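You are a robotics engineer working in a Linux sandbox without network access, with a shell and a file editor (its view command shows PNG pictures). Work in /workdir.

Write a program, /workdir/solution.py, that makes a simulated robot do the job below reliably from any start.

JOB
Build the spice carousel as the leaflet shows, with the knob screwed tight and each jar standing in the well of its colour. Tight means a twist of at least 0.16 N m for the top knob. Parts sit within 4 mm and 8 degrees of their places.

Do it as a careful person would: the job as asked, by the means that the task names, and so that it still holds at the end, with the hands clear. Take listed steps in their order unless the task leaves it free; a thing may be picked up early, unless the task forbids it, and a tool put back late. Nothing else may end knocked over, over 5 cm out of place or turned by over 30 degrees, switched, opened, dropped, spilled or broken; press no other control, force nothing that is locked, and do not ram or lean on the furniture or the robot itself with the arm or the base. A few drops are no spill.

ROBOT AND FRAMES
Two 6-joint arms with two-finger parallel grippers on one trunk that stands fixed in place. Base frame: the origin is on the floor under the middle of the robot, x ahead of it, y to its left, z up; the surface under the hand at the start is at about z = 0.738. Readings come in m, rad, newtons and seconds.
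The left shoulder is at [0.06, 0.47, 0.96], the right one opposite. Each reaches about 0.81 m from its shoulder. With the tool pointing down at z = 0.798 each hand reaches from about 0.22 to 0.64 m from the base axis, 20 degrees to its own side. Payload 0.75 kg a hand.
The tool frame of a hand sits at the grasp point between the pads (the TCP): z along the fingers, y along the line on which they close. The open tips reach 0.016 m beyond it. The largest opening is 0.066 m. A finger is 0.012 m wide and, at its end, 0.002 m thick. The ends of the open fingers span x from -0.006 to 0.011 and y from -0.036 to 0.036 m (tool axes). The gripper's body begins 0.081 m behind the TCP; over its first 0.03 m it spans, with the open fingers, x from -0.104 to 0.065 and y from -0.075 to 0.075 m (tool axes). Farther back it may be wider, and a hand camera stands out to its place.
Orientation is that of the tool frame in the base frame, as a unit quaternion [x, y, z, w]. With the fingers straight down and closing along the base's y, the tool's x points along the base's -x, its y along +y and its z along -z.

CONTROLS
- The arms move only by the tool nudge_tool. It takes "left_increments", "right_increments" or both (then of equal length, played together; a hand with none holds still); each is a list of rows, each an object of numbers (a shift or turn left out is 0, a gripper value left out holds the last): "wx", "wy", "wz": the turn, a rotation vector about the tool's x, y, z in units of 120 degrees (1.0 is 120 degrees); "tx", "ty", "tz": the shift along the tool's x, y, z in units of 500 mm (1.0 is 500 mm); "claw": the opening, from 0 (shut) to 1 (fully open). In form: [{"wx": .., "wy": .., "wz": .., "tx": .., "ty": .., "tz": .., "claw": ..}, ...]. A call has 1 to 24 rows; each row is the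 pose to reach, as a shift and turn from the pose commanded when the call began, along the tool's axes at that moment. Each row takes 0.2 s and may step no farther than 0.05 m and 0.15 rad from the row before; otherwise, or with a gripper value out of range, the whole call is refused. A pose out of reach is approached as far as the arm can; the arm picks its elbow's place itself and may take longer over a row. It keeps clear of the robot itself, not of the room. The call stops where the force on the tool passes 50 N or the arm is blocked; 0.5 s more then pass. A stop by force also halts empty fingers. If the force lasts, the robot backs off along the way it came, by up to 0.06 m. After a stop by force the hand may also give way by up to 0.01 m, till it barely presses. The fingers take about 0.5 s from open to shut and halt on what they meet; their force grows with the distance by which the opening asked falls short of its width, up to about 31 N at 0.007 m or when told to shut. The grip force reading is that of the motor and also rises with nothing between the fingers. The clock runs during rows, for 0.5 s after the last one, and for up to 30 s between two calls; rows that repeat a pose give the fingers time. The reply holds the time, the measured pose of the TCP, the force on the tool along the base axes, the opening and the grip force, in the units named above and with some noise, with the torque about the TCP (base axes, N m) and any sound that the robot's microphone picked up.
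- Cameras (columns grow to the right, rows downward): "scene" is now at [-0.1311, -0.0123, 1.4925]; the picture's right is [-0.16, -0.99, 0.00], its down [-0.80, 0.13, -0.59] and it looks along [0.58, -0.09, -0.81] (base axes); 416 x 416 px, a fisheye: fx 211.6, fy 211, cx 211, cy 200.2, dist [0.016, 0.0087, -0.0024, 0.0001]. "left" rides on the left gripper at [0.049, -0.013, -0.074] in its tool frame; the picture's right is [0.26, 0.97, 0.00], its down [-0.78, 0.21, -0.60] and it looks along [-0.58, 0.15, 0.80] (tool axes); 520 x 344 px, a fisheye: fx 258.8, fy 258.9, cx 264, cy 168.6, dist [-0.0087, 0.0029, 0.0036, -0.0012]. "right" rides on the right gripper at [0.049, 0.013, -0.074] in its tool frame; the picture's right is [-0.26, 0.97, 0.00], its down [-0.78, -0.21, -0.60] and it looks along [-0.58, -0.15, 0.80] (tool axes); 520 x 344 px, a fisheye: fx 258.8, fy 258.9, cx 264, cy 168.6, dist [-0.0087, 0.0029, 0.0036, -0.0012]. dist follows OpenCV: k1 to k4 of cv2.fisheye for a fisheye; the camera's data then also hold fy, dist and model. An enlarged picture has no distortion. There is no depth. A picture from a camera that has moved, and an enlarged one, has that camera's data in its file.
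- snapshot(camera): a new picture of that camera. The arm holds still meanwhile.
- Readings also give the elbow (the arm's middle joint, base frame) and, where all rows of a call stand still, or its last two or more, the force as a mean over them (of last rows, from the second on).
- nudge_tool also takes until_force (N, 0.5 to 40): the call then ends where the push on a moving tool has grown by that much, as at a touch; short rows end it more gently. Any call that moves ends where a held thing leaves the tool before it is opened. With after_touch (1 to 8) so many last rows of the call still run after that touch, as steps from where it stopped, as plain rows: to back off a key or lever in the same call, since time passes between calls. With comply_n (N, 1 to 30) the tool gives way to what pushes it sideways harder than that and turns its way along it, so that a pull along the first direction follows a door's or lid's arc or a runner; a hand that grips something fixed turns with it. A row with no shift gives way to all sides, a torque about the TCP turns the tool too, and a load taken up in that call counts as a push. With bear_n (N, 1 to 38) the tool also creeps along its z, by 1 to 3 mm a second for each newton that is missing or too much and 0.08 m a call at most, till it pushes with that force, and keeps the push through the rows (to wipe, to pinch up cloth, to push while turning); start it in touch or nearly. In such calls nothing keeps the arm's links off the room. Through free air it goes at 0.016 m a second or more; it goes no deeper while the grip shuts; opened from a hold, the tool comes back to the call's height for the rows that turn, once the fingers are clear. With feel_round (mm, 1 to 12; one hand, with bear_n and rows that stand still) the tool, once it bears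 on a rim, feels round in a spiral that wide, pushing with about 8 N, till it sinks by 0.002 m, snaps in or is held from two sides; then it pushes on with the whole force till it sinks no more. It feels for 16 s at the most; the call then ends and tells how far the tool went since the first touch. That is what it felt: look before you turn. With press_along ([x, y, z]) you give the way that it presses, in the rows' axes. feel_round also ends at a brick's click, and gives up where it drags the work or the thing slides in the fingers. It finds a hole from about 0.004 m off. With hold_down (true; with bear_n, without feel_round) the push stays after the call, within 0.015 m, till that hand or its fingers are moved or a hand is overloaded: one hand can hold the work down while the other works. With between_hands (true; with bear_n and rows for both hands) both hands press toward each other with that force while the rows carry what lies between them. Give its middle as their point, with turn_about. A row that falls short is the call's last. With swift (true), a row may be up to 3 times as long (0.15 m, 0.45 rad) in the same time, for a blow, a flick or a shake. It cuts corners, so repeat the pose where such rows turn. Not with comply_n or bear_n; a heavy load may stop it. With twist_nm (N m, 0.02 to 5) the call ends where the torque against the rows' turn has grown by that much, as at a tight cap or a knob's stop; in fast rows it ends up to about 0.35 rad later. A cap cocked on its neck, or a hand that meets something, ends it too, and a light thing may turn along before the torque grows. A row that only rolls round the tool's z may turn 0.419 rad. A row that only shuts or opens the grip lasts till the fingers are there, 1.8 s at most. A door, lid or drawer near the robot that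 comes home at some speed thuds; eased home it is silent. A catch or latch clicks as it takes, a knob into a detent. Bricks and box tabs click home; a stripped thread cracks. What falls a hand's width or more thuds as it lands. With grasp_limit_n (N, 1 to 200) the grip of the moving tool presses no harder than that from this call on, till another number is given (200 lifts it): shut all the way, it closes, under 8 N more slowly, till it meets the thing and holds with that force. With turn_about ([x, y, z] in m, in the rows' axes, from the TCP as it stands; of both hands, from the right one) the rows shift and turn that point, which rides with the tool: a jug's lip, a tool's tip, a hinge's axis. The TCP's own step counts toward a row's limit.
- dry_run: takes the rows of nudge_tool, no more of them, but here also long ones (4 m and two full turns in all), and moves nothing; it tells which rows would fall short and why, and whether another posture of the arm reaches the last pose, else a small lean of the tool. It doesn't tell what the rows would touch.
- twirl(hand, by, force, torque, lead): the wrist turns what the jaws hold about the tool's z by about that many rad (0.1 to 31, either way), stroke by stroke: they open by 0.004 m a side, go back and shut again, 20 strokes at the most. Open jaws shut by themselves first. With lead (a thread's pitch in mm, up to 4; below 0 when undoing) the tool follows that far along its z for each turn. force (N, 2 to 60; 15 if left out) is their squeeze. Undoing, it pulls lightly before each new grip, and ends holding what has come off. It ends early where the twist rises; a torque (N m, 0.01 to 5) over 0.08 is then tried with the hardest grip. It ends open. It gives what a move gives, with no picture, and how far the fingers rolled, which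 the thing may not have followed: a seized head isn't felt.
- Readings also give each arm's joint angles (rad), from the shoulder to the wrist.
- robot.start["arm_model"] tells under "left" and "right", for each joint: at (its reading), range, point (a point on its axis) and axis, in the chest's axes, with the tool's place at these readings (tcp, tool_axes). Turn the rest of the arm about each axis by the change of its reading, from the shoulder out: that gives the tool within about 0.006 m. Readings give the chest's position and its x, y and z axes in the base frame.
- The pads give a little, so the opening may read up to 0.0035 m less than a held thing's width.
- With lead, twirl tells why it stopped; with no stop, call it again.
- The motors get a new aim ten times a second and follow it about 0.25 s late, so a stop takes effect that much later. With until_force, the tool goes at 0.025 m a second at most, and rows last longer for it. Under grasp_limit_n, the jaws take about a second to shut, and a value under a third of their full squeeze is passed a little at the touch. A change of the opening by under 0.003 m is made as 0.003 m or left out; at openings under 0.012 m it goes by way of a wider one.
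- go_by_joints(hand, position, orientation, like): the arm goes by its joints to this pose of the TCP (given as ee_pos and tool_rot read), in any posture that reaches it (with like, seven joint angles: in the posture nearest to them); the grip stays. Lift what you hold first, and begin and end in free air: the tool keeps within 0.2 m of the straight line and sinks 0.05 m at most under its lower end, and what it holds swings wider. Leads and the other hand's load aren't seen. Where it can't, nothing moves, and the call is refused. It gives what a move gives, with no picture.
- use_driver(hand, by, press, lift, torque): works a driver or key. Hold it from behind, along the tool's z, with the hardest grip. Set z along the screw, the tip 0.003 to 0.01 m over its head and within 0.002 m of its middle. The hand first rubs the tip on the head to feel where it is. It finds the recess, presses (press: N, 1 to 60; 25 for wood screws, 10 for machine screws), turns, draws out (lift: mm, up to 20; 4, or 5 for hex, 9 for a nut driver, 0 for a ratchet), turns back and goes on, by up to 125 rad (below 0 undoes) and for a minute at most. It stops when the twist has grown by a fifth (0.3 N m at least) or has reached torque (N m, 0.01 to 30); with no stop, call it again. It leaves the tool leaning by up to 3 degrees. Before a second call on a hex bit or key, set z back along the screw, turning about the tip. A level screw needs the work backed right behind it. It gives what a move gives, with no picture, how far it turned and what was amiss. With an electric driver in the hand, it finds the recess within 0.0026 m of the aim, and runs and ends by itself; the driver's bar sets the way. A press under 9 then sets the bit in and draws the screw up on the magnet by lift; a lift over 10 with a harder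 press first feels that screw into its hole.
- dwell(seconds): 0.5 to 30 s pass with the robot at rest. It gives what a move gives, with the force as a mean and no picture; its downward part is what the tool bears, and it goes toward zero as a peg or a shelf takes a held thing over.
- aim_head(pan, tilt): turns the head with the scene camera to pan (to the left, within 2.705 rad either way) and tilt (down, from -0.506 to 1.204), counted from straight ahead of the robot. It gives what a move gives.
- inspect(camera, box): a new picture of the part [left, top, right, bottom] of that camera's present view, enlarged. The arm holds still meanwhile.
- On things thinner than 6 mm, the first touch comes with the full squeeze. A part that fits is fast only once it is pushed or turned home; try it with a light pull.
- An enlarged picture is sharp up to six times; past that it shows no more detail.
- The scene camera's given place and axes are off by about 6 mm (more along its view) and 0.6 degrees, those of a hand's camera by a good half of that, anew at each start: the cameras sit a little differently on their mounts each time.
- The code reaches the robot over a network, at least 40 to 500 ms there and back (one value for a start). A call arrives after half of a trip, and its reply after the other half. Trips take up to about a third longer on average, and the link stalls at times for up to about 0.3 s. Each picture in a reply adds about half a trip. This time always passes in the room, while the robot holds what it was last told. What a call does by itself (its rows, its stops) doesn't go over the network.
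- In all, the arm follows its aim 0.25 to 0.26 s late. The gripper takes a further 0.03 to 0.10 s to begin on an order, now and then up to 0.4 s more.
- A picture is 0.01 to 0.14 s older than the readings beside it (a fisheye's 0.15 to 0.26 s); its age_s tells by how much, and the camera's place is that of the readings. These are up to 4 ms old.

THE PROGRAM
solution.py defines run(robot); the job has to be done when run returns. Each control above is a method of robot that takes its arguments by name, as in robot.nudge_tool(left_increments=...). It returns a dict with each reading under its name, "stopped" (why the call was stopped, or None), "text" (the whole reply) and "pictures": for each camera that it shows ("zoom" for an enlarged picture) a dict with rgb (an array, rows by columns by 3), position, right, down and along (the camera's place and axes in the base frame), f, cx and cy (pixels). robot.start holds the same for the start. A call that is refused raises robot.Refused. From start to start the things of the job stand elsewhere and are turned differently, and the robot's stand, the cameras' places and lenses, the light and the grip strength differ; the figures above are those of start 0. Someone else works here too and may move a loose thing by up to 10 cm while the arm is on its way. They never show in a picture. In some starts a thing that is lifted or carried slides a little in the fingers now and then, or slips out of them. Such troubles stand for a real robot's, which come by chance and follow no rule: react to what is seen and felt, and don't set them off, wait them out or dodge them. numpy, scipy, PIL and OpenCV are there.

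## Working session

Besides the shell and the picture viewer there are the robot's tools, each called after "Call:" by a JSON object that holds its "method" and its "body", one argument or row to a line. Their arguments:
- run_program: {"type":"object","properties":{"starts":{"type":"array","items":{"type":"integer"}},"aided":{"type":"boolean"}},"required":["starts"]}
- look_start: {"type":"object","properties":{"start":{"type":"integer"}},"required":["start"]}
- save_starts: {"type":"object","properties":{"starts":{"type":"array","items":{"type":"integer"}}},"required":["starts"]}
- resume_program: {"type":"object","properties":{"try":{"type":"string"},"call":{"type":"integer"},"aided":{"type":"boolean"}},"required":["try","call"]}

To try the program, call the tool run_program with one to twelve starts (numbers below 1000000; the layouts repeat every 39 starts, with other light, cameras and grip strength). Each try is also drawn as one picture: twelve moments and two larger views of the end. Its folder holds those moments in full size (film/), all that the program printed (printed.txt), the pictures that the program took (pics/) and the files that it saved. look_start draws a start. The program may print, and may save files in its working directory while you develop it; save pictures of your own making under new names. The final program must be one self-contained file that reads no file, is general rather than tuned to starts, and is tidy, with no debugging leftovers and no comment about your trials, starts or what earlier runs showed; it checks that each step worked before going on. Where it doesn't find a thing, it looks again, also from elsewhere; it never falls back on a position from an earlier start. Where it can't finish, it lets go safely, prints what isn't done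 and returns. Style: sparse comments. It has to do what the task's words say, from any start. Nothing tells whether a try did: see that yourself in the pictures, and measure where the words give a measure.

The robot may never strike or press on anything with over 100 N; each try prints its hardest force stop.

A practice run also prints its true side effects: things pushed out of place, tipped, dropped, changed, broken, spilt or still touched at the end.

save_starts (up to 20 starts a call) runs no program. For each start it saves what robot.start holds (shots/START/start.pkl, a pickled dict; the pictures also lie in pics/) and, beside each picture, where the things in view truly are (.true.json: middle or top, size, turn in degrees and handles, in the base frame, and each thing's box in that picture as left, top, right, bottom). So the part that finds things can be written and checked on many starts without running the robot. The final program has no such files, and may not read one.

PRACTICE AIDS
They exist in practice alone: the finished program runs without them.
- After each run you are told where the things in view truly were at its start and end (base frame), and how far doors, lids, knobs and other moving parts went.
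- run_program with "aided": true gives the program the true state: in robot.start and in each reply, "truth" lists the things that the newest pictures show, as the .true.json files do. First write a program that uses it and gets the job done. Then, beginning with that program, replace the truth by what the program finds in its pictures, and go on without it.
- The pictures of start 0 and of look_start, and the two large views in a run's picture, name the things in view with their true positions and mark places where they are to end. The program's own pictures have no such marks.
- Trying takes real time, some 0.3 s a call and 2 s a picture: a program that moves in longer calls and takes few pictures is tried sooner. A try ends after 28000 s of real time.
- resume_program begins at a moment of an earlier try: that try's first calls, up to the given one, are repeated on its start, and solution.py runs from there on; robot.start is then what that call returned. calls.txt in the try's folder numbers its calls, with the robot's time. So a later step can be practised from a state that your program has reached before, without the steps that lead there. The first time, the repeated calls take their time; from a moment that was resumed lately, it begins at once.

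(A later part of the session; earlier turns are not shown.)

```bash
cd /workdir && ls -la . src dev runs && cat src/p1_geometry.py
```

```text
.:
total 44
drwxr-xr-x  8 agent agent 4096 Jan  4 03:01 .
drwxr-xr-x 22 root  root  4096 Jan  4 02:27 ..
drwxr-xr-x  2 agent agent 4096 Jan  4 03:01 dev
drwxr-xr-x  2 agent agent 4096 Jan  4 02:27 pics
drwxr-xr-x 12 agent agent 4096 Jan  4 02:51 runs
drwxr-xr-x 41 agent agent 4096 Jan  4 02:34 shots
-rw-r--r--  1 agent agent 4844 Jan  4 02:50 solution.py
drwxr-xr-x  2 agent agent 4096 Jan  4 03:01 src
drwxr-xr-x  3 agent agent 4096 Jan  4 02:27 start0

dev:
total 3816
drwxr-xr-x 2 agent agent    4096 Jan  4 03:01 .
drwxr-xr-x 8 agent agent    4096 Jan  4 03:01 ..
-rw-r--r-- 1 agent agent   94992 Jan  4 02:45 cal1.pkl
-rw-r--r-- 1 agent agent    7810 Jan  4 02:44 fit0.py
-rw-r--r-- 1 agent agent    1375 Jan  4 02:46 kin0.py
-rw-r--r-- 1 agent agent    1673 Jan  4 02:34 lay.py
-rw-r--r-- 1 agent agent   73541 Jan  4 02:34 lay1.png
-rw-r--r-- 1 agent agent   73718 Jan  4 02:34 lay2.png
-rw-r--r-- 1 agent agent    2196 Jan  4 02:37 lib0.py
-rw-r--r-- 1 agent agent 1606036 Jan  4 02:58 m.png
-rw-r--r-- 1 agent agent 1998234 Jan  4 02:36 m2.png
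-rw-r--r-- 1 agent agent     751 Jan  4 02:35 mont.py
-rw-r--r-- 1 agent agent     333 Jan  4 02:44 t1.py
-rw-r--r-- 1 agent agent    3723 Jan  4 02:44 t2.py
-rw-r--r-- 1 agent agent    1580 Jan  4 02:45 t3.py
-rw-r--r-- 1 agent agent     993 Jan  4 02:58 t4.py
-rw-r--r-- 1 agent agent    1197 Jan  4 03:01 t5.py

runs:
total 48
drwxr-xr-x 12 agent agent 4096 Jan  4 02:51 .
drwxr-xr-x  8 agent agent 4096 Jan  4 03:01 ..
drwxr-xr-x  3 agent agent 4096 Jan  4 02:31 002_start1
drwxr-xr-x  4 agent agent 4096 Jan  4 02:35 004_start0
drwxr-xr-x  4 agent agent 4096 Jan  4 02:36 005_start0
drwxr-xr-x  4 agent agent 4096 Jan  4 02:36 005_start1
drwxr-xr-x  4 agent agent 4096 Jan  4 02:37 006_start0
drwxr-xr-x  4 agent agent 4096 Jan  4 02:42 007_start0
drwxr-xr-x  4 agent agent 4096 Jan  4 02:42 007_start5
drwxr-xr-x  4 agent agent 4096 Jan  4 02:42 007_start9
drwxr-xr-x  4 agent agent 4096 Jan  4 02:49 008_start9
drwxr-xr-x  4 agent agent 4096 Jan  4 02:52 009_start9

src:
total 44
drwxr-xr-x 2 agent agent  4096 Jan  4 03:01 .
drwxr-xr-x 8 agent agent  4096 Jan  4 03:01 ..
-rw-r--r-- 1 agent agent 12533 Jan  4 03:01 p1_geometry.py
-rw-r--r-- 1 agent agent 12791 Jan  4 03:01 p2_vision.py
-rw-r--r-- 1 agent agent  3248 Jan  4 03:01 p3_finder.py
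"""Builds the spice carousel in the leaflet's order.

All parts are found and measured by fitting their outlines to the pictures; the same
fit calibrates the arms and cameras. One hand carries a part while the other watches.
"""
import functools
import itertools
from collections import namedtuple

import cv2
import numpy as np
from numpy.linalg import inv, norm
from scipy.optimize import linear_sum_assignment
from scipy.spatial import ConvexHull, cKDTree
from scipy.spatial.transform import Rotation

MM = 1e-3
DEG = np.pi / 180
X, Y, Z = np.eye(3)


class Trouble(Exception):
    """A step did not work; it may after a new look at the table."""


# ---------------------------------------------------------------- poses

def pose(shift=(0, 0, 0), turn=(0, 0, 0)):
    shift, turn = np.broadcast_arrays(np.asarray(shift, float), np.asarray(turn, float))
    out = np.zeros(shift.shape[:-1] + (4, 4))
    out[..., :3, :3] = Rotation.from_rotvec(turn.reshape(-1, 3).copy()).as_matrix().reshape(turn.shape + (3,))
    out[..., :3, 3] = shift
    out[..., 3, 3] = 1
    return out


def about(axis, angle):
    return pose(turn=np.multiply.outer(angle, axis))


def origin(frame):
    return frame[..., :3, 3]


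def axis_of(frame):
    return frame[..., :3, 2]


def turn_of(frame):
    return Rotation.from_matrix(frame[..., :3, :3]).as_rotvec()


def tilt_of(frame):
    return np.arccos(np.clip(frame[..., 2, 2], -1, 1))


def apply(frame, points):
    return points @ np.swapaxes(frame[..., :3, :3], -1, -2) + origin(frame)[..., None, :]


def shifted(frame, by):
    return pose(by) @ frame


def unit(vectors):
    return vectors / (norm(vectors, axis=-1, keepdims=True) + 1e-12)


def bearing_of(vector):
    return np.arctan2(vector[..., 1], vector[..., 0])


def level(angle):
    return np.stack([np.cos(angle), np.sin(angle), np.zeros_like(angle)], -1)


def upright(frame, at):
    """The frame set on the point `at` with its z turned straight up the shortest way."""
    out = pose(turn=unit(np.cross(axis_of(frame), Z)) * tilt_of(frame)) @ frame
    out[:3, 3] = at
    return out


def spread(xy=0.0, z=0.0, tilt=0.0, yaw=0.0):
    """Standard deviations of a pose, from mm and degrees."""
    return np.array([xy * MM, xy * MM, z * MM, tilt * DEG, tilt * DEG, yaw * DEG])


class Frame:
    def __init__(self, parent=None, local=None):
        self.parent = parent
        self.local = np.eye(4) if local is None else local

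    @property
    def pose(self):
        return self.local if self.parent is None else self.parent.pose @ self.local

    @property
    def at(self):
        return origin(self.pose).copy()

    def attach(self, parent, where=None):
        where = self.pose if where is None else where
        self.parent, self.local = parent, inv(parent.pose) @ where

    def lineage(self):
        return [self] + (self.parent.lineage() if self.parent else [])

    def adjoint(self):
        """Maps a small move in this frame's axes to a twist about the base's origin."""
        axes = self.pose[:3, :3]
        return np.block([[axes, np.cross(self.at, axes.T).T], [np.zeros((3, 3)), axes]])


# ---------------------------------------------------------------- the kit

LOWER = ('red', 'yellow', 'green', 'blue', 'white')
UPPER = ('orange', 'purple', 'black', 'pink')
WELLS = {'large tray': dict(zip(LOWER, 56 * level(np.arange(5) * 72 * DEG))),
         'small tray': dict(zip(UPPER, 48 * level(np.arange(4) * 90 * DEG)))}
WELL_FLOOR, WELL_RIM, FOOT_TOP, THREAD_PITCH = 5.0, 13.1, 20.2, 1.25


def tray_tubes(kind, radius, height):
    wells = [(x, y, 25.3, 21.8, WELL_FLOOR, WELL_RIM, 'tbh') for x, y, _ in WELLS[kind].values()]
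    return [(0, 0, 14, 5.2, WELL_FLOOR, height, 'tsh'), (0, 0, radius, 0, 0, WELL_FLOOR, 'tb')] + wells


# Upright tubes: x, y, outer and inner radius, bottom, top (mm, before the kit's scale is
# measured) and which edges show: top, bottom, sides, hole. The first tube is the one to grip.
TUBES = {
    'foot': [(0, 0, 4.95, 0, FOOT_TOP, 203.5, 's'), (0, 0, 3.9, 0, 204, 217.6, 'ts'),
             (0, 0, 66, 0, 0, 8, 'tbs'), (0, 0, 42, 0, 8, 13, ''), (0, 0, 22, 0, 13, 18, '')],
    'bearing': [(0, 0, 20.7, 5.3, 0, 9.9, 'tbsh')],
    'large tray': tray_tubes('large tray', 85.5, 34.1),
    'column': [(0, 0, 13.6, 5.3, 0, 62, 'tbsh')],
    'small tray': tray_tubes('small tray', 77.5, 78),
    'knob': [(0, 0, 15, 0, 9, 19.8, 'ts'), (0, 0, 16, 0, 3, 9, 'b'), (0, 0, 9, 0, 0, 3, '')],
    'jar': [(0, 0, 20.8, 0, 55, 67.7, 'tbs'), (0, 0, 20.9, 0, 12, 40, 's'), (0, 0, 20, 0, 0, 55, '')],
}


class Thing(Frame):
    def __init__(self, kind, colour=None):
        super().__init__()
        self.kind, self.colour = kind, colour
        self.name = f'{colour} {kind}' if colour else kind
        self.shape = np.array([tube[:6] for tube in TUBES[kind]]) * MM
        self.edges = [tube[6] for tube in TUBES[kind]]
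        self.scale = 1.0

    @property
    def tubes(self):
        return self.shape * self.scale

    @property
    def height(self):
        return self.tubes[:, 5].max()

    @property
    def radius(self):
        return self.tubes[:, 2].max()

    @property
    def grip_width(self):
        return 2 * self.tubes[0, 2]

    @property
    def middle(self):
        return self.at + axis_of(self.pose) * self.height / 2

    @property
    def top(self):
        return self.at + axis_of(self.pose) * self.height

    @property
    def bulk(self):
        return np.hypot(self.radius, self.height / 2)

    def outline(self, eye, spacing):
        """Edge points and their tangents in the thing's own frame, as seen from `eye` there."""
        points, tangents = [], []
        for (x, y, outer, inner, low, high), edges in zip(self.tubes, self.edges):
            centre = np.array([x, y, 0])
            for edge, radius, z in (('t', outer, high), ('b', outer, low), ('h', inner, high), ('h', inner, low)):
                if edge not in edges:
                    continue
                count = int(np.clip(2 * np.pi * radius / spacing, 10, 140))
                out = level(np.arange(count) * 2 * np.pi / count)
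                rim = centre + radius * out + z * Z
                wall_shows = (((eye - rim) * out).sum(1) > 0) == (edge != 'h')
                face_shows = eye[2] > z if z == high else eye[2] < z
                keep = wall_shows != face_shows
                if edge == 'h' and radius < 0.01:
                    keep[:] = face_shows
                points.append(rim[keep])
                tangents.append(np.cross(Z, out[keep]))
            away = norm((eye - centre)[:2])
            if 's' in edges and away > 1.2 * outer:
                count = int(min((high - low) * away / norm(eye) / spacing, 50))
                heights = low + (high - low) * (np.arange(count) + 0.5) / max(count, 1)
                for side in (1, -1):
                    foot = centre + outer * level(bearing_of(eye - centre) + side * np.arccos(outer / away))
                    points.append(foot + np.outer(heights, Z))
                    tangents.append(np.tile(Z, (count, 1)))
        return np.vstack(points), np.vstack(tangents)

    def hides(self, points, eye):
        back = inv(self.pose)
        points = apply(back, points)[:, None]
        ray = apply(back, eye[None]) - points + 1e-9
        x, y, outer, inner, low, high = (self.tubes + np.array([0, 0, -1, 1, 1, -1]) * 0.3 * MM).T
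        px, py = points[..., 0] - x, points[..., 1] - y
        flat = ray[..., 0] ** 2 + ray[..., 1] ** 2
        nearest = -(px * ray[..., 0] + py * ray[..., 1]) / flat
        wide, narrow = (np.sqrt(np.maximum(nearest ** 2 - (px ** 2 + py ** 2 - r ** 2) / flat, 0))
                        for r in (outer, inner))
        ends = (np.array([low, high])[:, None] - points[..., 2]) / ray[..., 2]
        enter = np.maximum(np.maximum(nearest - wide, ends.min(0)), 0)
        leave = np.minimum(np.minimum(nearest + wide, ends.max(0)), 1)
        return ((enter < leave) & ((enter < nearest - narrow) | (leave > nearest + narrow))).any(1)

    def distance(self, points):
        points = apply(inv(self.pose), points)[..., None, :]
        x, y, outer, _, low, high = self.tubes.T
        across = np.hypot(points[..., 0] - x, points[..., 1] - y) - outer
        along = np.maximum(low - points[..., 2], points[..., 2] - high)
        outside = np.hypot(np.maximum(across, 0), np.maximum(along, 0))
        return (outside + np.minimum(np.maximum(across, along), 0)).min(-1)

    def skin(self):
        points = []
        for x, y, outer, _, low, high in self.tubes:
            ring = [x, y, 0] + outer * level(np.arange(0, 2 * np.pi, min(0.012 / outer, 1)))
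            points += [ring + z * Z for z in np.linspace(low, high, 2 + int((high - low) / 0.025))]
        return np.vstack(points)


# ---------------------------------------------------------------- the robot's build

UPPER_ARM, ELBOW_OFFSET, FOREARM, HAND = 0.30585, 0.19595, 0.3, 0.1997
JOINT_LOW = np.array([-3.0, -1.7, 0.42, -2.8, -1.8, -2.9])
JOINT_HIGH = np.array([3.0, 1.2, 2.85, 2.8, 2.12, 2.9])
FULL_OPENING, FINGERTIP = 0.066, 0.016


def box(xs, ys, zs):
    return np.array(list(itertools.product(xs, ys, zs))) * MM


@functools.lru_cache(maxsize=None)
def hand_blocks(side, opening_mm):
    """Corners of the convex blocks that make up a hand, in tool axes; the camera is last."""
    half = opening_mm / 2
    knuckle = box((-26, 26), (half + 6, half + 27), [-45])
    finger = [np.vstack([box((-6, 6), (half, half + 2.5), [16]), knuckle]),
              np.vstack([knuckle, box((-20, 20), (half + 6, half + 26), [-81])])]
    bracket = np.vstack([box([-30], (-22, 22), (-116, -140)), box([-107], (-23, 23), (-104, -135))])
    return finger + [block * [1, -1, 1] for block in finger] + [
        box((-20, 20), (-75, 75), (-80, -96)), box((-28, 31), (-75, 75), (-94, -101)),
        box((-33, 24), (-26, 26), (-100, -220)), bracket,
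        box((25, 65), (side * 14 - 13, side * 14 + 13), (-65, -88))]


@functools.lru_cache(maxsize=None)
def hand_skin(side, opening_mm):
    points = []
    for block in hand_blocks(side, opening_mm):
        corners = block.reshape(2, 2, 2, 3)
        sizes = [norm(np.diff(corners, axis=k), axis=-1).max() for k in range(3)]
        grid = np.array(list(itertools.product(*[np.linspace(0, 1, 2 + int(s / 0.014)) for s in sizes])))
        grid = grid[(grid % 1 == 0).any(1)]
        shares = np.stack([1 - grid, grid], -1)
        points.append(np.einsum('na,nb,nc,abcd->nd', shares[:, 0], shares[:, 1], shares[:, 2], corners))
    return np.vstack(points)


def shoulder_of(side):
    """`side` is 1 for the right arm and -1 for the left."""
    return np.array([0.06, -0.47 * side, 0.96])


def forward(side, joints):
    """The elbow, the wrist and the tool's pose."""
    waist, shoulder, elbow, roll, pitch, spin = np.moveaxis(joints, -1, 0)
    base = pose(shoulder_of(side)) @ about(Z, side * waist)
    elbow = base @ about(Y, shoulder + ELBOW_OFFSET) @ pose(UPPER_ARM * Z) @ about(Y, elbow - ELBOW_OFFSET)
    wrist = elbow @ pose(FOREARM * Z) @ about(Z, side * roll) @ about(Y, pitch) @ about(Z, side * spin)
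    return origin(elbow), origin(wrist), wrist @ pose(HAND * Z)


def inverse(side, tool):
    reach = origin(tool) - HAND * axis_of(tool) - shoulder_of(side)
    length, heading = norm(reach, axis=-1), bearing_of(reach)
    bend = np.arccos(np.clip((length ** 2 - UPPER_ARM ** 2 - FOREARM ** 2) / (2 * UPPER_ARM * FOREARM), -1, 1))
    lift = np.arccos(reach[..., 2] / length) - np.arctan2(FOREARM * np.sin(bend), UPPER_ARM + FOREARM * np.cos(bend))
    wrist = about(Y, -lift - bend) @ about(Z, -heading) @ tool
    return np.stack([side * heading, lift - ELBOW_OFFSET, bend + ELBOW_OFFSET,
                     side * np.arctan2(wrist[..., 1, 2], wrist[..., 0, 2]), tilt_of(wrist),
                     side * np.arctan2(wrist[..., 2, 1], -wrist[..., 2, 0])], -1)


def joint_loads(joints):
    """Roughly the torque of the arm's own weight on each joint."""
    _, shoulder, elbow, roll, pitch, _ = np.moveaxis(joints, -1, 0)
    slope = shoulder + elbow
    hand = np.sin(slope) * np.cos(pitch) + np.cos(slope) * np.sin(pitch) * np.cos(roll)
    loads = np.zeros_like(joints)
    loads[..., 2] = 3.4 * np.sin(slope) + 0.6 * hand
    loads[..., 1] = 6.2 * np.sin(shoulder + ELBOW_OFFSET) + loads[..., 2]
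    loads[..., 3] = -0.6 * np.sin(slope) * np.sin(pitch) * np.sin(roll)
    loads[..., 4] = 0.6 * (np.cos(slope) * np.sin(pitch) + np.sin(slope) * np.cos(pitch) * np.cos(roll))
    return loads
```

```bash
cd /workdir && cat src/p2_vision.py src/p3_finder.py && cat dev/t5.py dev/lib0.py dev/lay.py
```

```text
# ---------------------------------------------------------------- pictures

Outline = namedtuple('Outline', 'points pixels normals share')


def sample(image, pixels):
    grid = pixels.reshape(len(pixels), -1, 2).astype(np.float32)
    values = cv2.remap(image, grid, None, cv2.INTER_LINEAR, borderMode=cv2.BORDER_REPLICATE)
    return values.reshape(pixels.shape[:-1] + (-1,))


def given_pose(picture):
    axes = np.column_stack([picture['right'], picture['down'], picture['along']])
    return pose(picture['position'], Rotation.from_matrix(axes).as_rotvec())


class View(Frame):
    """A picture. Its parent is where the calibration puts the camera."""

    def __init__(self, picture, rig, joints=None, blocks=()):
        super().__init__(Frame())
        self.rig, self.joints, self.given = rig, joints, given_pose(picture)
        self.focal = np.array([picture['f'], picture.get('fy', picture['f'])])
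        self.centre = np.array([picture['cx'], picture['cy']])
        self.lens = picture.get('dist')
        self.image = cv2.GaussianBlur(picture['rgb'].astype(np.float32), (0, 0), 0.7)
        self.size = np.array(self.image.shape[1::-1])
        self.fields = {}
        self.recalibrate()
        self.screens = [ConvexHull(apply(inv(self.pose), block)).equations for block in blocks]

    def recalibrate(self):
        self.parent.local = self.rig.camera_pose(self, self.rig.error)

    def rig_jacobian(self):
        step = 1e-6
        errors = self.rig.error + step * np.eye(len(self.rig.error))
        moves = self.rig.camera_pose(self, errors) @ inv(self.parent.local)
        return np.hstack([origin(moves), turn_of(moves)]).T / step

    def project(self, points):
        seen = (points - self.at) @ self.pose[:3, :3]
        if self.lens is None:
            return self.centre + self.focal * seen[..., :2] / np.maximum(seen[..., 2:], 1e-4)
        angle = np.minimum(np.arctan2(norm(seen[..., :2], axis=-1), seen[..., 2]), 1.6)
        radius = angle * np.polyval(np.r_[self.lens[::-1], 1], angle ** 2)
        return self.centre + self.focal * unit(seen[..., :2]) * radius[..., None]

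    def on_plane(self, pixels, z):
        flat = (pixels - self.centre) / self.focal
        if self.lens is not None:
            angles = np.linspace(0, 1.4, 200)
            radii = angles * np.polyval(np.r_[self.lens[::-1], 1], angles ** 2)
            flat = unit(flat) * np.tan(np.interp(norm(flat, axis=-1, keepdims=True), radii, angles))
        ray = flat @ self.pose[:3, :2].T + axis_of(self.pose)
        return self.at + ray * (z - self.at[2]) / np.minimum(ray[..., 2:], -1e-3)

    def inside(self, pixels):
        framed = ((pixels > 3) & (pixels < self.size - 4)).all(-1)
        return framed if self.lens is None else framed & (norm((pixels - self.centre) / self.focal, axis=-1) < 1.02)

    def screened(self, points):
        """Which points the robot itself hides."""
        rays, out = apply(inv(self.pose), points), np.zeros(len(points), bool)
        for planes in self.screens:
            slope = rays @ planes[:, :3].T + 1e-12
            cut = (1.2 * MM - planes[:, 3]) / slope
            out |= np.where(slope < 0, cut, 0).max(1) < np.minimum(np.where(slope > 0, cut, 1).min(1), 1)
        return out

    def edge_field(self, blur):
        """Edge directions as doubled angles, of length near 1 on any clear edge."""
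        if blur not in self.fields:
            if blur:
                self.fields[blur] = cv2.GaussianBlur(self.edge_field(0), (0, 0), blur)
            else:
                gx, gy = (cv2.Sobel(self.image, -1, *order) / 8 for order in ((1, 0), (0, 1)))
                xx, yy, xy = (gx * gx).sum(2), (gy * gy).sum(2), (gx * gy).sum(2)
                power = xx + yy
                floor = 6 + 4 * np.median(power) + 0.3 * cv2.dilate(power, np.ones((5, 5)))
                field = 1.3 * np.dstack([xx - yy, 2 * xy]) / (power + floor)[..., None]
                self.fields[0] = field * self.inside(np.dstack(np.meshgrid(*map(np.arange, self.size))))[..., None]
        return self.fields[blur]

    def nearest_edges(self, outline, window):
        """How far along its normal each outline point finds an edge, and how clear that is."""
        steps = np.arange(-window - 1.5, window + 1.51, 0.5)
        line = outline.pixels[:, None] + steps[:, None] * outline.normals[:, None]
        along = outline.normals[:, None, ::-1] * [1, -1]
        profile = sum(sample(self.image, line + k * along) for k in (-1, 0, 1)) / 3
        slope = cv2.GaussianBlur(norm(profile[:, 2:] - profile[:, :-2], axis=2), (5, 1), 0.8)
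        before, here, after, steps = slope[:, :-2], slope[:, 1:-1], slope[:, 2:], steps[2:-2]
        merit = ((here > before) & (here >= after)) * np.sqrt(here) * np.exp(-(steps / window) ** 2)
        best = np.arange(len(merit)), merit.argmax(1)
        curve = np.minimum(before[best] - 2 * here[best] + after[best], -1e-6)
        offset = steps[best[1]] + np.clip(0.25 * (before[best] - after[best]) / curve, -0.5, 0.5)
        found = outline.pixels + offset[:, None] * outline.normals
        aligned = (sample(self.edge_field(0), found) * doubled(outline.normals)).sum(1)
        return offset, (merit[best] > 0) * np.clip(2.5 * aligned - 0.5, 0, 1)


def doubled(normals):
    return np.column_stack([normals[:, 0] ** 2 - normals[:, 1] ** 2, 2 * normals[:, 0] * normals[:, 1]])


class Scene:
    """What is known of the table and the kit, and the means to fit that to pictures."""

    def __init__(self):
        self.table = Frame(local=pose(0.74 * Z))
        self.parts = {kind: Thing(kind) for kind in TUBES if kind != 'jar'}
        self.jars = {colour: Thing('jar', colour) for colour in LOWER + UPPER}
        self.kit = list(self.parts.values()) + list(self.jars.values())
        self.foot = self.parts['foot']
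        self.random = np.random.default_rng(0)

    @property
    def things(self):
        return [thing for thing in self.kit if thing.parent]

    @property
    def mm(self):
        return self.foot.scale * MM

    def set_scale(self, scale):
        for thing in self.kit:
            thing.scale = scale

    def riding(self, frame):
        return [thing for thing in self.things if frame in thing.lineage()]

    def hidden(self, points, eye, things):
        out = np.zeros(len(points), bool)
        rays = unit(points - eye)
        for thing in things:
            to = thing.middle - eye
            near = ~out & (to @ to - (rays @ to) ** 2 < thing.bulk ** 2)
            if near.any():
                out[near] = thing.hides(points[near], eye)
        return out

    def visible(self, view, points, thing):
        seen = view.inside(view.project(points))
        if seen.any():
            others = [thing] + [other for other in self.things if other is not thing]
            seen[seen] = ~(view.screened(points[seen]) | self.hidden(points[seen], view.at, others))
        return seen

    def outline(self, view, thing, alone=False):
        frame, eye = thing.pose, view.at
        spacing = max(3 * norm(thing.middle - eye) / view.focal[0], 1.2 * MM)
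        points, tangents = thing.outline(apply(inv(frame), eye[None])[0], spacing)
        points, tangents = apply(frame, points), tangents @ frame[:3, :3].T
        seen = ~thing.hides(points, eye) if alone else self.visible(view, points, thing)
        points, pixels = points[seen], view.project(points[seen])
        along = unit(view.project(points + 1e-4 * tangents[seen]) - pixels)
        return Outline(points, pixels, along[:, ::-1] * [1, -1], seen.mean())

    def outlines(self, views, things):
        for view, thing in itertools.product(views, things):
            margin = 1.5 * view.focal[0] * thing.bulk / norm(thing.middle - view.at)
            if (abs(view.project(thing.middle) - view.size / 2) < view.size / 2 + margin).all():
                outline = self.outline(view, thing)
                if len(outline.points) > 5:
                    yield view, thing, outline

    def match(self, views, things):
        """The share of the visible outline that lies on edges, and how much outline is visible."""
        hits, share = [], 0.0
        for view, _, outline in self.outlines(views, things):
            offset, clear = view.nearest_edges(outline, 2)
            hits.append(clear * (abs(offset) < 1.5))
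            share += outline.share
        return (np.concatenate(hits).mean() if hits else 0.0), share

    def search(self, views, frame, doubt, things=None):
        """Moves a thing's or a view's frame, within about its doubt, to where the outlines fit best."""
        seen = {}
        for view, _, outline in self.outlines(views, things or self.riding(frame)):
            seen.setdefault(view, []).append(np.hstack([outline.points, doubled(outline.normals)]))
        if not seen:
            return
        seen = {view: self.random.permutation(np.vstack(rows))[:160] for view, rows in seen.items()}
        count = 200 * int(np.count_nonzero(doubt))
        tries = self.random.normal(size=(3 * count, 6)) * doubt
        tries[0] = 0
        for blur, shrink in ((2.5, 0.4), (1.5, 0.2), (1.5, 0.1), (0, 0.05), (0, 0)):
            moves = pose(tries[:, :3], tries[:, 3:])
            moves = frame.pose @ (inv(moves) if frame in views else moves) @ inv(frame.pose)
            score = sum((sample(view.edge_field(blur), view.project(apply(moves, rows[:, :3]))) * rows[:, 3:]).sum((1, 2))
                        for view, rows in seen.items())
            best = tries[np.argsort(0.15 * ((tries / (doubt + 1e-9)) ** 2).sum(1) - score)[:count // 20]]
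            tries = np.vstack([best, np.repeat(best, 20, 0) + self.random.normal(size=(count, 6)) * doubt * shrink])
        frame.local = frame.local @ pose(best[0, :3], best[0, 3:])

    def fit(self, views, things, doubts, windows=(4, 3, 2, 1.5), rigs=()):
        """Least squares on the edges for the frames in `doubts`; with `rigs`, for these and the scale too."""
        priors = {**doubts, **{rig: rig.error_doubt for rig in rigs}, 'scale': np.array([0.05 * bool(rigs)])}
        ends = np.cumsum([len(prior) for prior in priors.values()])
        slots = {key: slice(end - len(prior), end) for (key, prior), end in zip(priors.items(), ends)}
        sigma = np.concatenate(list(priors.values())) + 1e-12
        state = np.zeros(len(sigma))
        for rig in rigs:
            state[slots[rig]] = rig.error
        for view in set(views) & set(doubts):
            state[slots[view]] = np.r_[origin(view.local), turn_of(view.local)]
        state /= sigma
        for window in windows:
            rig_moves = {view: view.rig_jacobian() for view in views if view.rig in rigs}
            blocks = []
            for view, thing, outline in self.outlines(views, things):
                chain = np.zeros((7, len(sigma)))
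                chain[6, slots['scale']] = 1
                for sign, frames in ((1, thing.lineage()), (-1, view.lineage())):
                    for frame in set(frames) & set(doubts):
                        chain[:6, slots[frame]] += sign * frame.adjoint()
                if view in rig_moves:
                    chain[:6, slots[view.rig]] = -rig_moves[view]
                nudged = view.project(outline.points + 1e-6 * np.eye(3)[:, None])
                pull = ((nudged - outline.pixels) * outline.normals).sum(2).T / 1e-6
                slopes = np.column_stack([pull, np.cross(outline.points, pull), ((outline.points - thing.at) * pull).sum(1)])
                offset, clear = view.nearest_edges(outline, window)
                blocks.append((slopes, chain * sigma, offset, clear / (1 + (0.4 * MM * norm(pull, axis=1)) ** 2)))
            step = np.zeros(len(sigma))
            for softness in (1.0, 0.6, 0.4, 0.3, 0.3):
                trust = np.ones(len(sigma))
                for view in set(rig_moves) & set(doubts):
                    trust[slots[view]] = 1 / (1 + ((state + step)[slots[view]] ** 2).sum() / 20)
                normal, gradient = np.diag(trust), -trust * state
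                for slopes, chain, offset, weight in blocks:
                    weight = weight / (1 + ((offset - slopes @ (chain @ step)) / (softness * window)) ** 2)
                    normal += chain.T @ (slopes.T * weight @ slopes) @ chain
                    gradient += chain.T @ (slopes.T @ (weight * offset))
                step = np.linalg.solve(normal, gradient)
            state += step
            step *= sigma
            for frame in doubts:
                frame.local = frame.local @ pose(*step[slots[frame]].reshape(2, 3))
            for rig in rigs:
                rig.error = rig.error + step[slots[rig]]
            for view in rig_moves:
                view.recalibrate()
            self.set_scale(self.foot.scale * (1 + step[-1]))


# ---------------------------------------------------------------- finding things

WORK_AREA = np.array([[0.17, -0.68], [0.84, 0.68]])


class Finder:
    """Finds things on the table without knowing where they were."""

    def __init__(self, scene):
        self.scene = scene

    def free_field(self, view):
        """The picture's edges without those of the things already known."""
        taken = np.zeros(view.size[::-1], np.uint8)
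        ring = level(np.arange(24) * 15 * DEG)
        for thing in self.scene.things:
            for x, y, outer, _, low, high in thing.tubes:
                rims = np.vstack([[x, y, z] + outer * ring for z in (low, high)])
                pixels = view.project(apply(thing.pose, rims))
                if view.inside(pixels).any():
                    cv2.fillConvexPoly(taken, cv2.convexHull(np.clip(pixels, -2e3, 2e3).astype(np.int32)), 1)
        free = 1 - cv2.dilate(taken, np.ones((3, 3)))
        return np.dstack([view.edge_field(1.0) * free[..., None], free])

    def sightings(self, view, thing, stance, count):
        """The best places in one picture for the thing in this stance, as (score, pose)."""
        table = self.scene.table
        middle = apply(stance, thing.height / 2 * Z[None])[0]
        z, block, pad = table.at[2] + middle[2], int(max(view.focal[0] / 16, 24)), 260
        field = np.pad(self.free_field(view), ((pad, pad), (pad, pad), (0, 0)))
        patches = np.lib.stride_tricks.sliding_window_view(field, (block, block), (0, 1))
        scores = np.zeros(view.size[::-1] + block, np.float32)
        for left, top in itertools.product(*(range(0, size, block) for size in view.size)):
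            centre = np.array([left, top]) + block / 2
            spot = view.on_plane(centre, z)
            if (spot[:2] < WORK_AREA[0] - 0.04).any() or (spot[:2] > WORK_AREA[1] + 0.04).any():
                continue
            thing.attach(table, shifted(stance, spot - middle))
            outline = self.scene.outline(view, thing, alone=True)
            every = 1 + len(outline.points) // 150
            corners = np.round(outline.pixels[::every] - block / 2).astype(int) + pad
            corners = np.clip(corners, 0, np.array(patches.shape[1::-1]) - 1)
            hit = patches[corners[:, 1], corners[:, 0]]
            total = np.einsum('nkab,nk->ab', hit[:, :2], doubled(outline.normals[::every]).astype(np.float32))
            scores[top:top + block, left:left + block] = total / (0.65 * hit[:, 2].sum(0) + 0.35 * len(hit))
        thing.parent = None
        peaks = np.argwhere((scores == cv2.dilate(scores, np.ones((13, 13)))) & (scores > 0.1))
        found = []
        for row, column in sorted(peaks, key=lambda peak: -scores[tuple(peak)]):
            spot = view.on_plane(np.array([column, row]), z)
            if len(found) < count and (spot[:2] > WORK_AREA[0]).all() and (spot[:2] < WORK_AREA[1]).all():
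                found.append((scores[row, column], shifted(stance, spot - middle)))
        return found


class Head:
    name = 'scene'
    error_doubt = spread(6, 10, 0.6, 0.6)

    def __init__(self):
        self.error = np.zeros(6)

    def camera_pose(self, view, error):
        return view.given @ pose(error[..., :3], error[..., 3:])


import pickle,time,sys
exec(''.join(open(f'../src/{f}.py').read() for f in('p1_geometry','p2_vision','p3_finder')))
np.set_printoptions(precision=3,suppress=True,linewidth=200)
for run in('007_start0','007_start5'):
    st,log=pickle.load(open(f'../runs/{run}/log.pkl','rb'));head=Head()
    views=[View(r['pictures']['zoom'],head) for n,k,r in log if n=='inspect']
    T={t['name']:t for n,k,r in log for t in r['truth']}
    sc=Scene();F=Finder(sc);sc.set_scale(T['carousel foot']['size'][2]/.2179)
    for th in list(sc.parts.values())+[sc.jars['red']]:
        t0=time.time();c=sorted([s for v in views for s in F.sightings(v,th,np.eye(4),8)],key=lambda s:-s[0]);o=[];seen=[]
        for s,P in c:
            if any(norm(origin(P)-x)<.015 for x in seen): continue
            seen.append(origin(P))
            n=min(T,key=lambda n:norm(T[n]['centre'][:2]-origin(P)[:2]));d=norm(T[n]['centre'][:2]-origin(P)[:2])
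            th.attach(sc.table,P);sc.fit(views,[th],{th:spread(5)});m=sc.match(views,[th])[0];th.parent=None
            o.append(f'{n[:6]}@{d*1e3:.0f}:{s:.2f}/{m:.2f}')
            if len(o)>=(12 if th.kind=='jar' else 4):break
        print(th.kind,round(time.time()-t0,1),*o)
import numpy as np, pickle
from scipy.spatial.transform import Rotation as Ro
np.set_printoptions(precision=4,suppress=True,linewidth=200)
def proj(c,P):
    d=np.array(P)-c['position']; x,y,z=d@c['right'],d@c['down'],d@c['along']
    if 'dist' not in c: return np.stack([c['cx']+c['f']*x/z,c['cy']+c['f']*y/z],-1)
    r=np.hypot(x,y); t=np.arctan2(r,z); k=c['dist']; td=t*(1+k[0]*t**2+k[1]*t**4+k[2]*t**6+k[3]*t**8)
    return np.stack([c['cx']+c['f']*td*x/r, c['cy']+c['fy']*td*y/r],-1)
DOWN=np.diag([-1.,1,-1])
def ori(yaw=0,tilt=0,roll=0):
    return Ro.from_euler('ZY',[yaw,tilt],degrees=True).as_matrix()@DOWN@Ro.from_euler('z',roll,degrees=True).as_matrix()
class Bot:
    def __init__(s,robot):
        s.r=robot; s.last=dict(robot.start); s.log=[]
    def call(s,name,**k):
        r=getattr(s.r,name)(**k)
        s.last.update({a:b for a,b in r.items()})
        s.log.append((name,k,dict(s.last)))
        return r
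    def pose(s,h): return np.array(s.last[h+'_ee_pos']),Ro.from_quat(s.last[h+'_tool_rot']).as_matrix()
    def move(s,h,p=None,R=None,claw=None,step=0.04,**k):
        p0,R0=s.pose(h)
        p=p0 if p is None else np.array(p,float); R=R0 if R is None else R
        t=R0.T@(p-p0); w=Ro.from_matrix(R0.T@R).as_rotvec()
        n=int(max(1,np.ceil(np.linalg.norm(t)/step),np.ceil(np.linalg.norm(w)/0.14)))
        rows=[]
        for i in range(1,min(n,24)+1):
            a=i/n; row=dict(zip(['tx','ty','tz','wx','wy','wz'],[float(v) for v in np.r_[t*a*2,w*a/np.radians(120)]]))
            if claw is not None: row['claw']=claw
            rows.append(row)
        r=s.call('nudge_tool',**{h+'_increments':rows},**k)
        if n>24 and not r['stopped']: return s.move(h,p,R,claw,step,**k)
        return r
    def goj(s,h,p,R,**k):
        return s.call('go_by_joints',hand=h,position=[float(v) for v in p],orientation=[float(v) for v in Ro.from_matrix(R).as_quat()],**k)
    def snap(s,c): return s.call('snapshot',camera=c)['pictures'][c]
    def zoom(s,cam,c,P,h):
        u,v=proj(c,P); return s.call('inspect',camera=cam,box=[int(u-h),int(v-h),int(u-h)+2*h,int(v-h)+2*h])['pictures']['zoom']
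    def save(s): pickle.dump((s.r.start,s.log),open('log.pkl','wb'))
import json,glob,pickle,numpy as np
def truth(s):
    T={}
    for f in glob.glob(f'/workdir/shots/{s}/pics/*.true.json'):
        for t in json.load(open(f))['things']: T[t['name']]=t
    return T
if __name__=='__main__':
    import cv2
    names=set()
    ims=[]
    for s in range(39):
        T=truth(s); names|=set(T)
        d=pickle.load(open(f'shots/{s}/start.pkl','rb'))
        print(s,len(T),[ (n.split()[0][:5]+n.split()[-1][:4],T[n]['size']) for n in ['carousel foot','thrust bearing','wooden column','large carousel tray','small carousel tray','top knob','paprika jar'] if n in T], T['carousel foot']['foot_top_z'][0], set(t['tilt'] for t in T.values()))
        im=np.full((220,380,3),255,np.uint8)
        P=lambda x,y:(int(190-y*300),int(270-x*300))
        for n,t in T.items():
            c=t['centre']
            if n=='leaflet':
                cv2.line(im,P(c[0],c[1]-.2),P(c[0],c[1]+.2),(0,0,0),2);continue
            cv2.circle(im,P(c[0],c[1]),int(t['size'][0]*150),(0,0,255) if 'jar' in n else (255,0,0),1)
            if 'jar' not in n: cv2.putText(im,n[:2] if 'carousel f' not in n else 'F',P(c[0]-.01,c[1]+.02),0,.35,(0,0,0))
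        cv2.putText(im,str(s),(5,15),0,.5,(0,0,0)); cv2.rectangle(im,(0,0),(379,219),(128,128,128))
        ims.append(im)
    ims.append(ims[0]*0)
    cv2.imwrite('dev/lay1.png',np.vstack([np.hstack(ims[i*4:i*4+4]) for i in range(5)]))
    cv2.imwrite('dev/lay2.png',np.vstack([np.hstack(ims[i*4:i*4+4]) for i in range(5,10)]))
    print(names)
    for n in sorted(names):
        a=np.array([truth(s)[n]['centre']+truth(s)[n]['size'] for s in range(39) if n in truth(s)])
        print(n,len(a),a.min(0),a.max(0))
```

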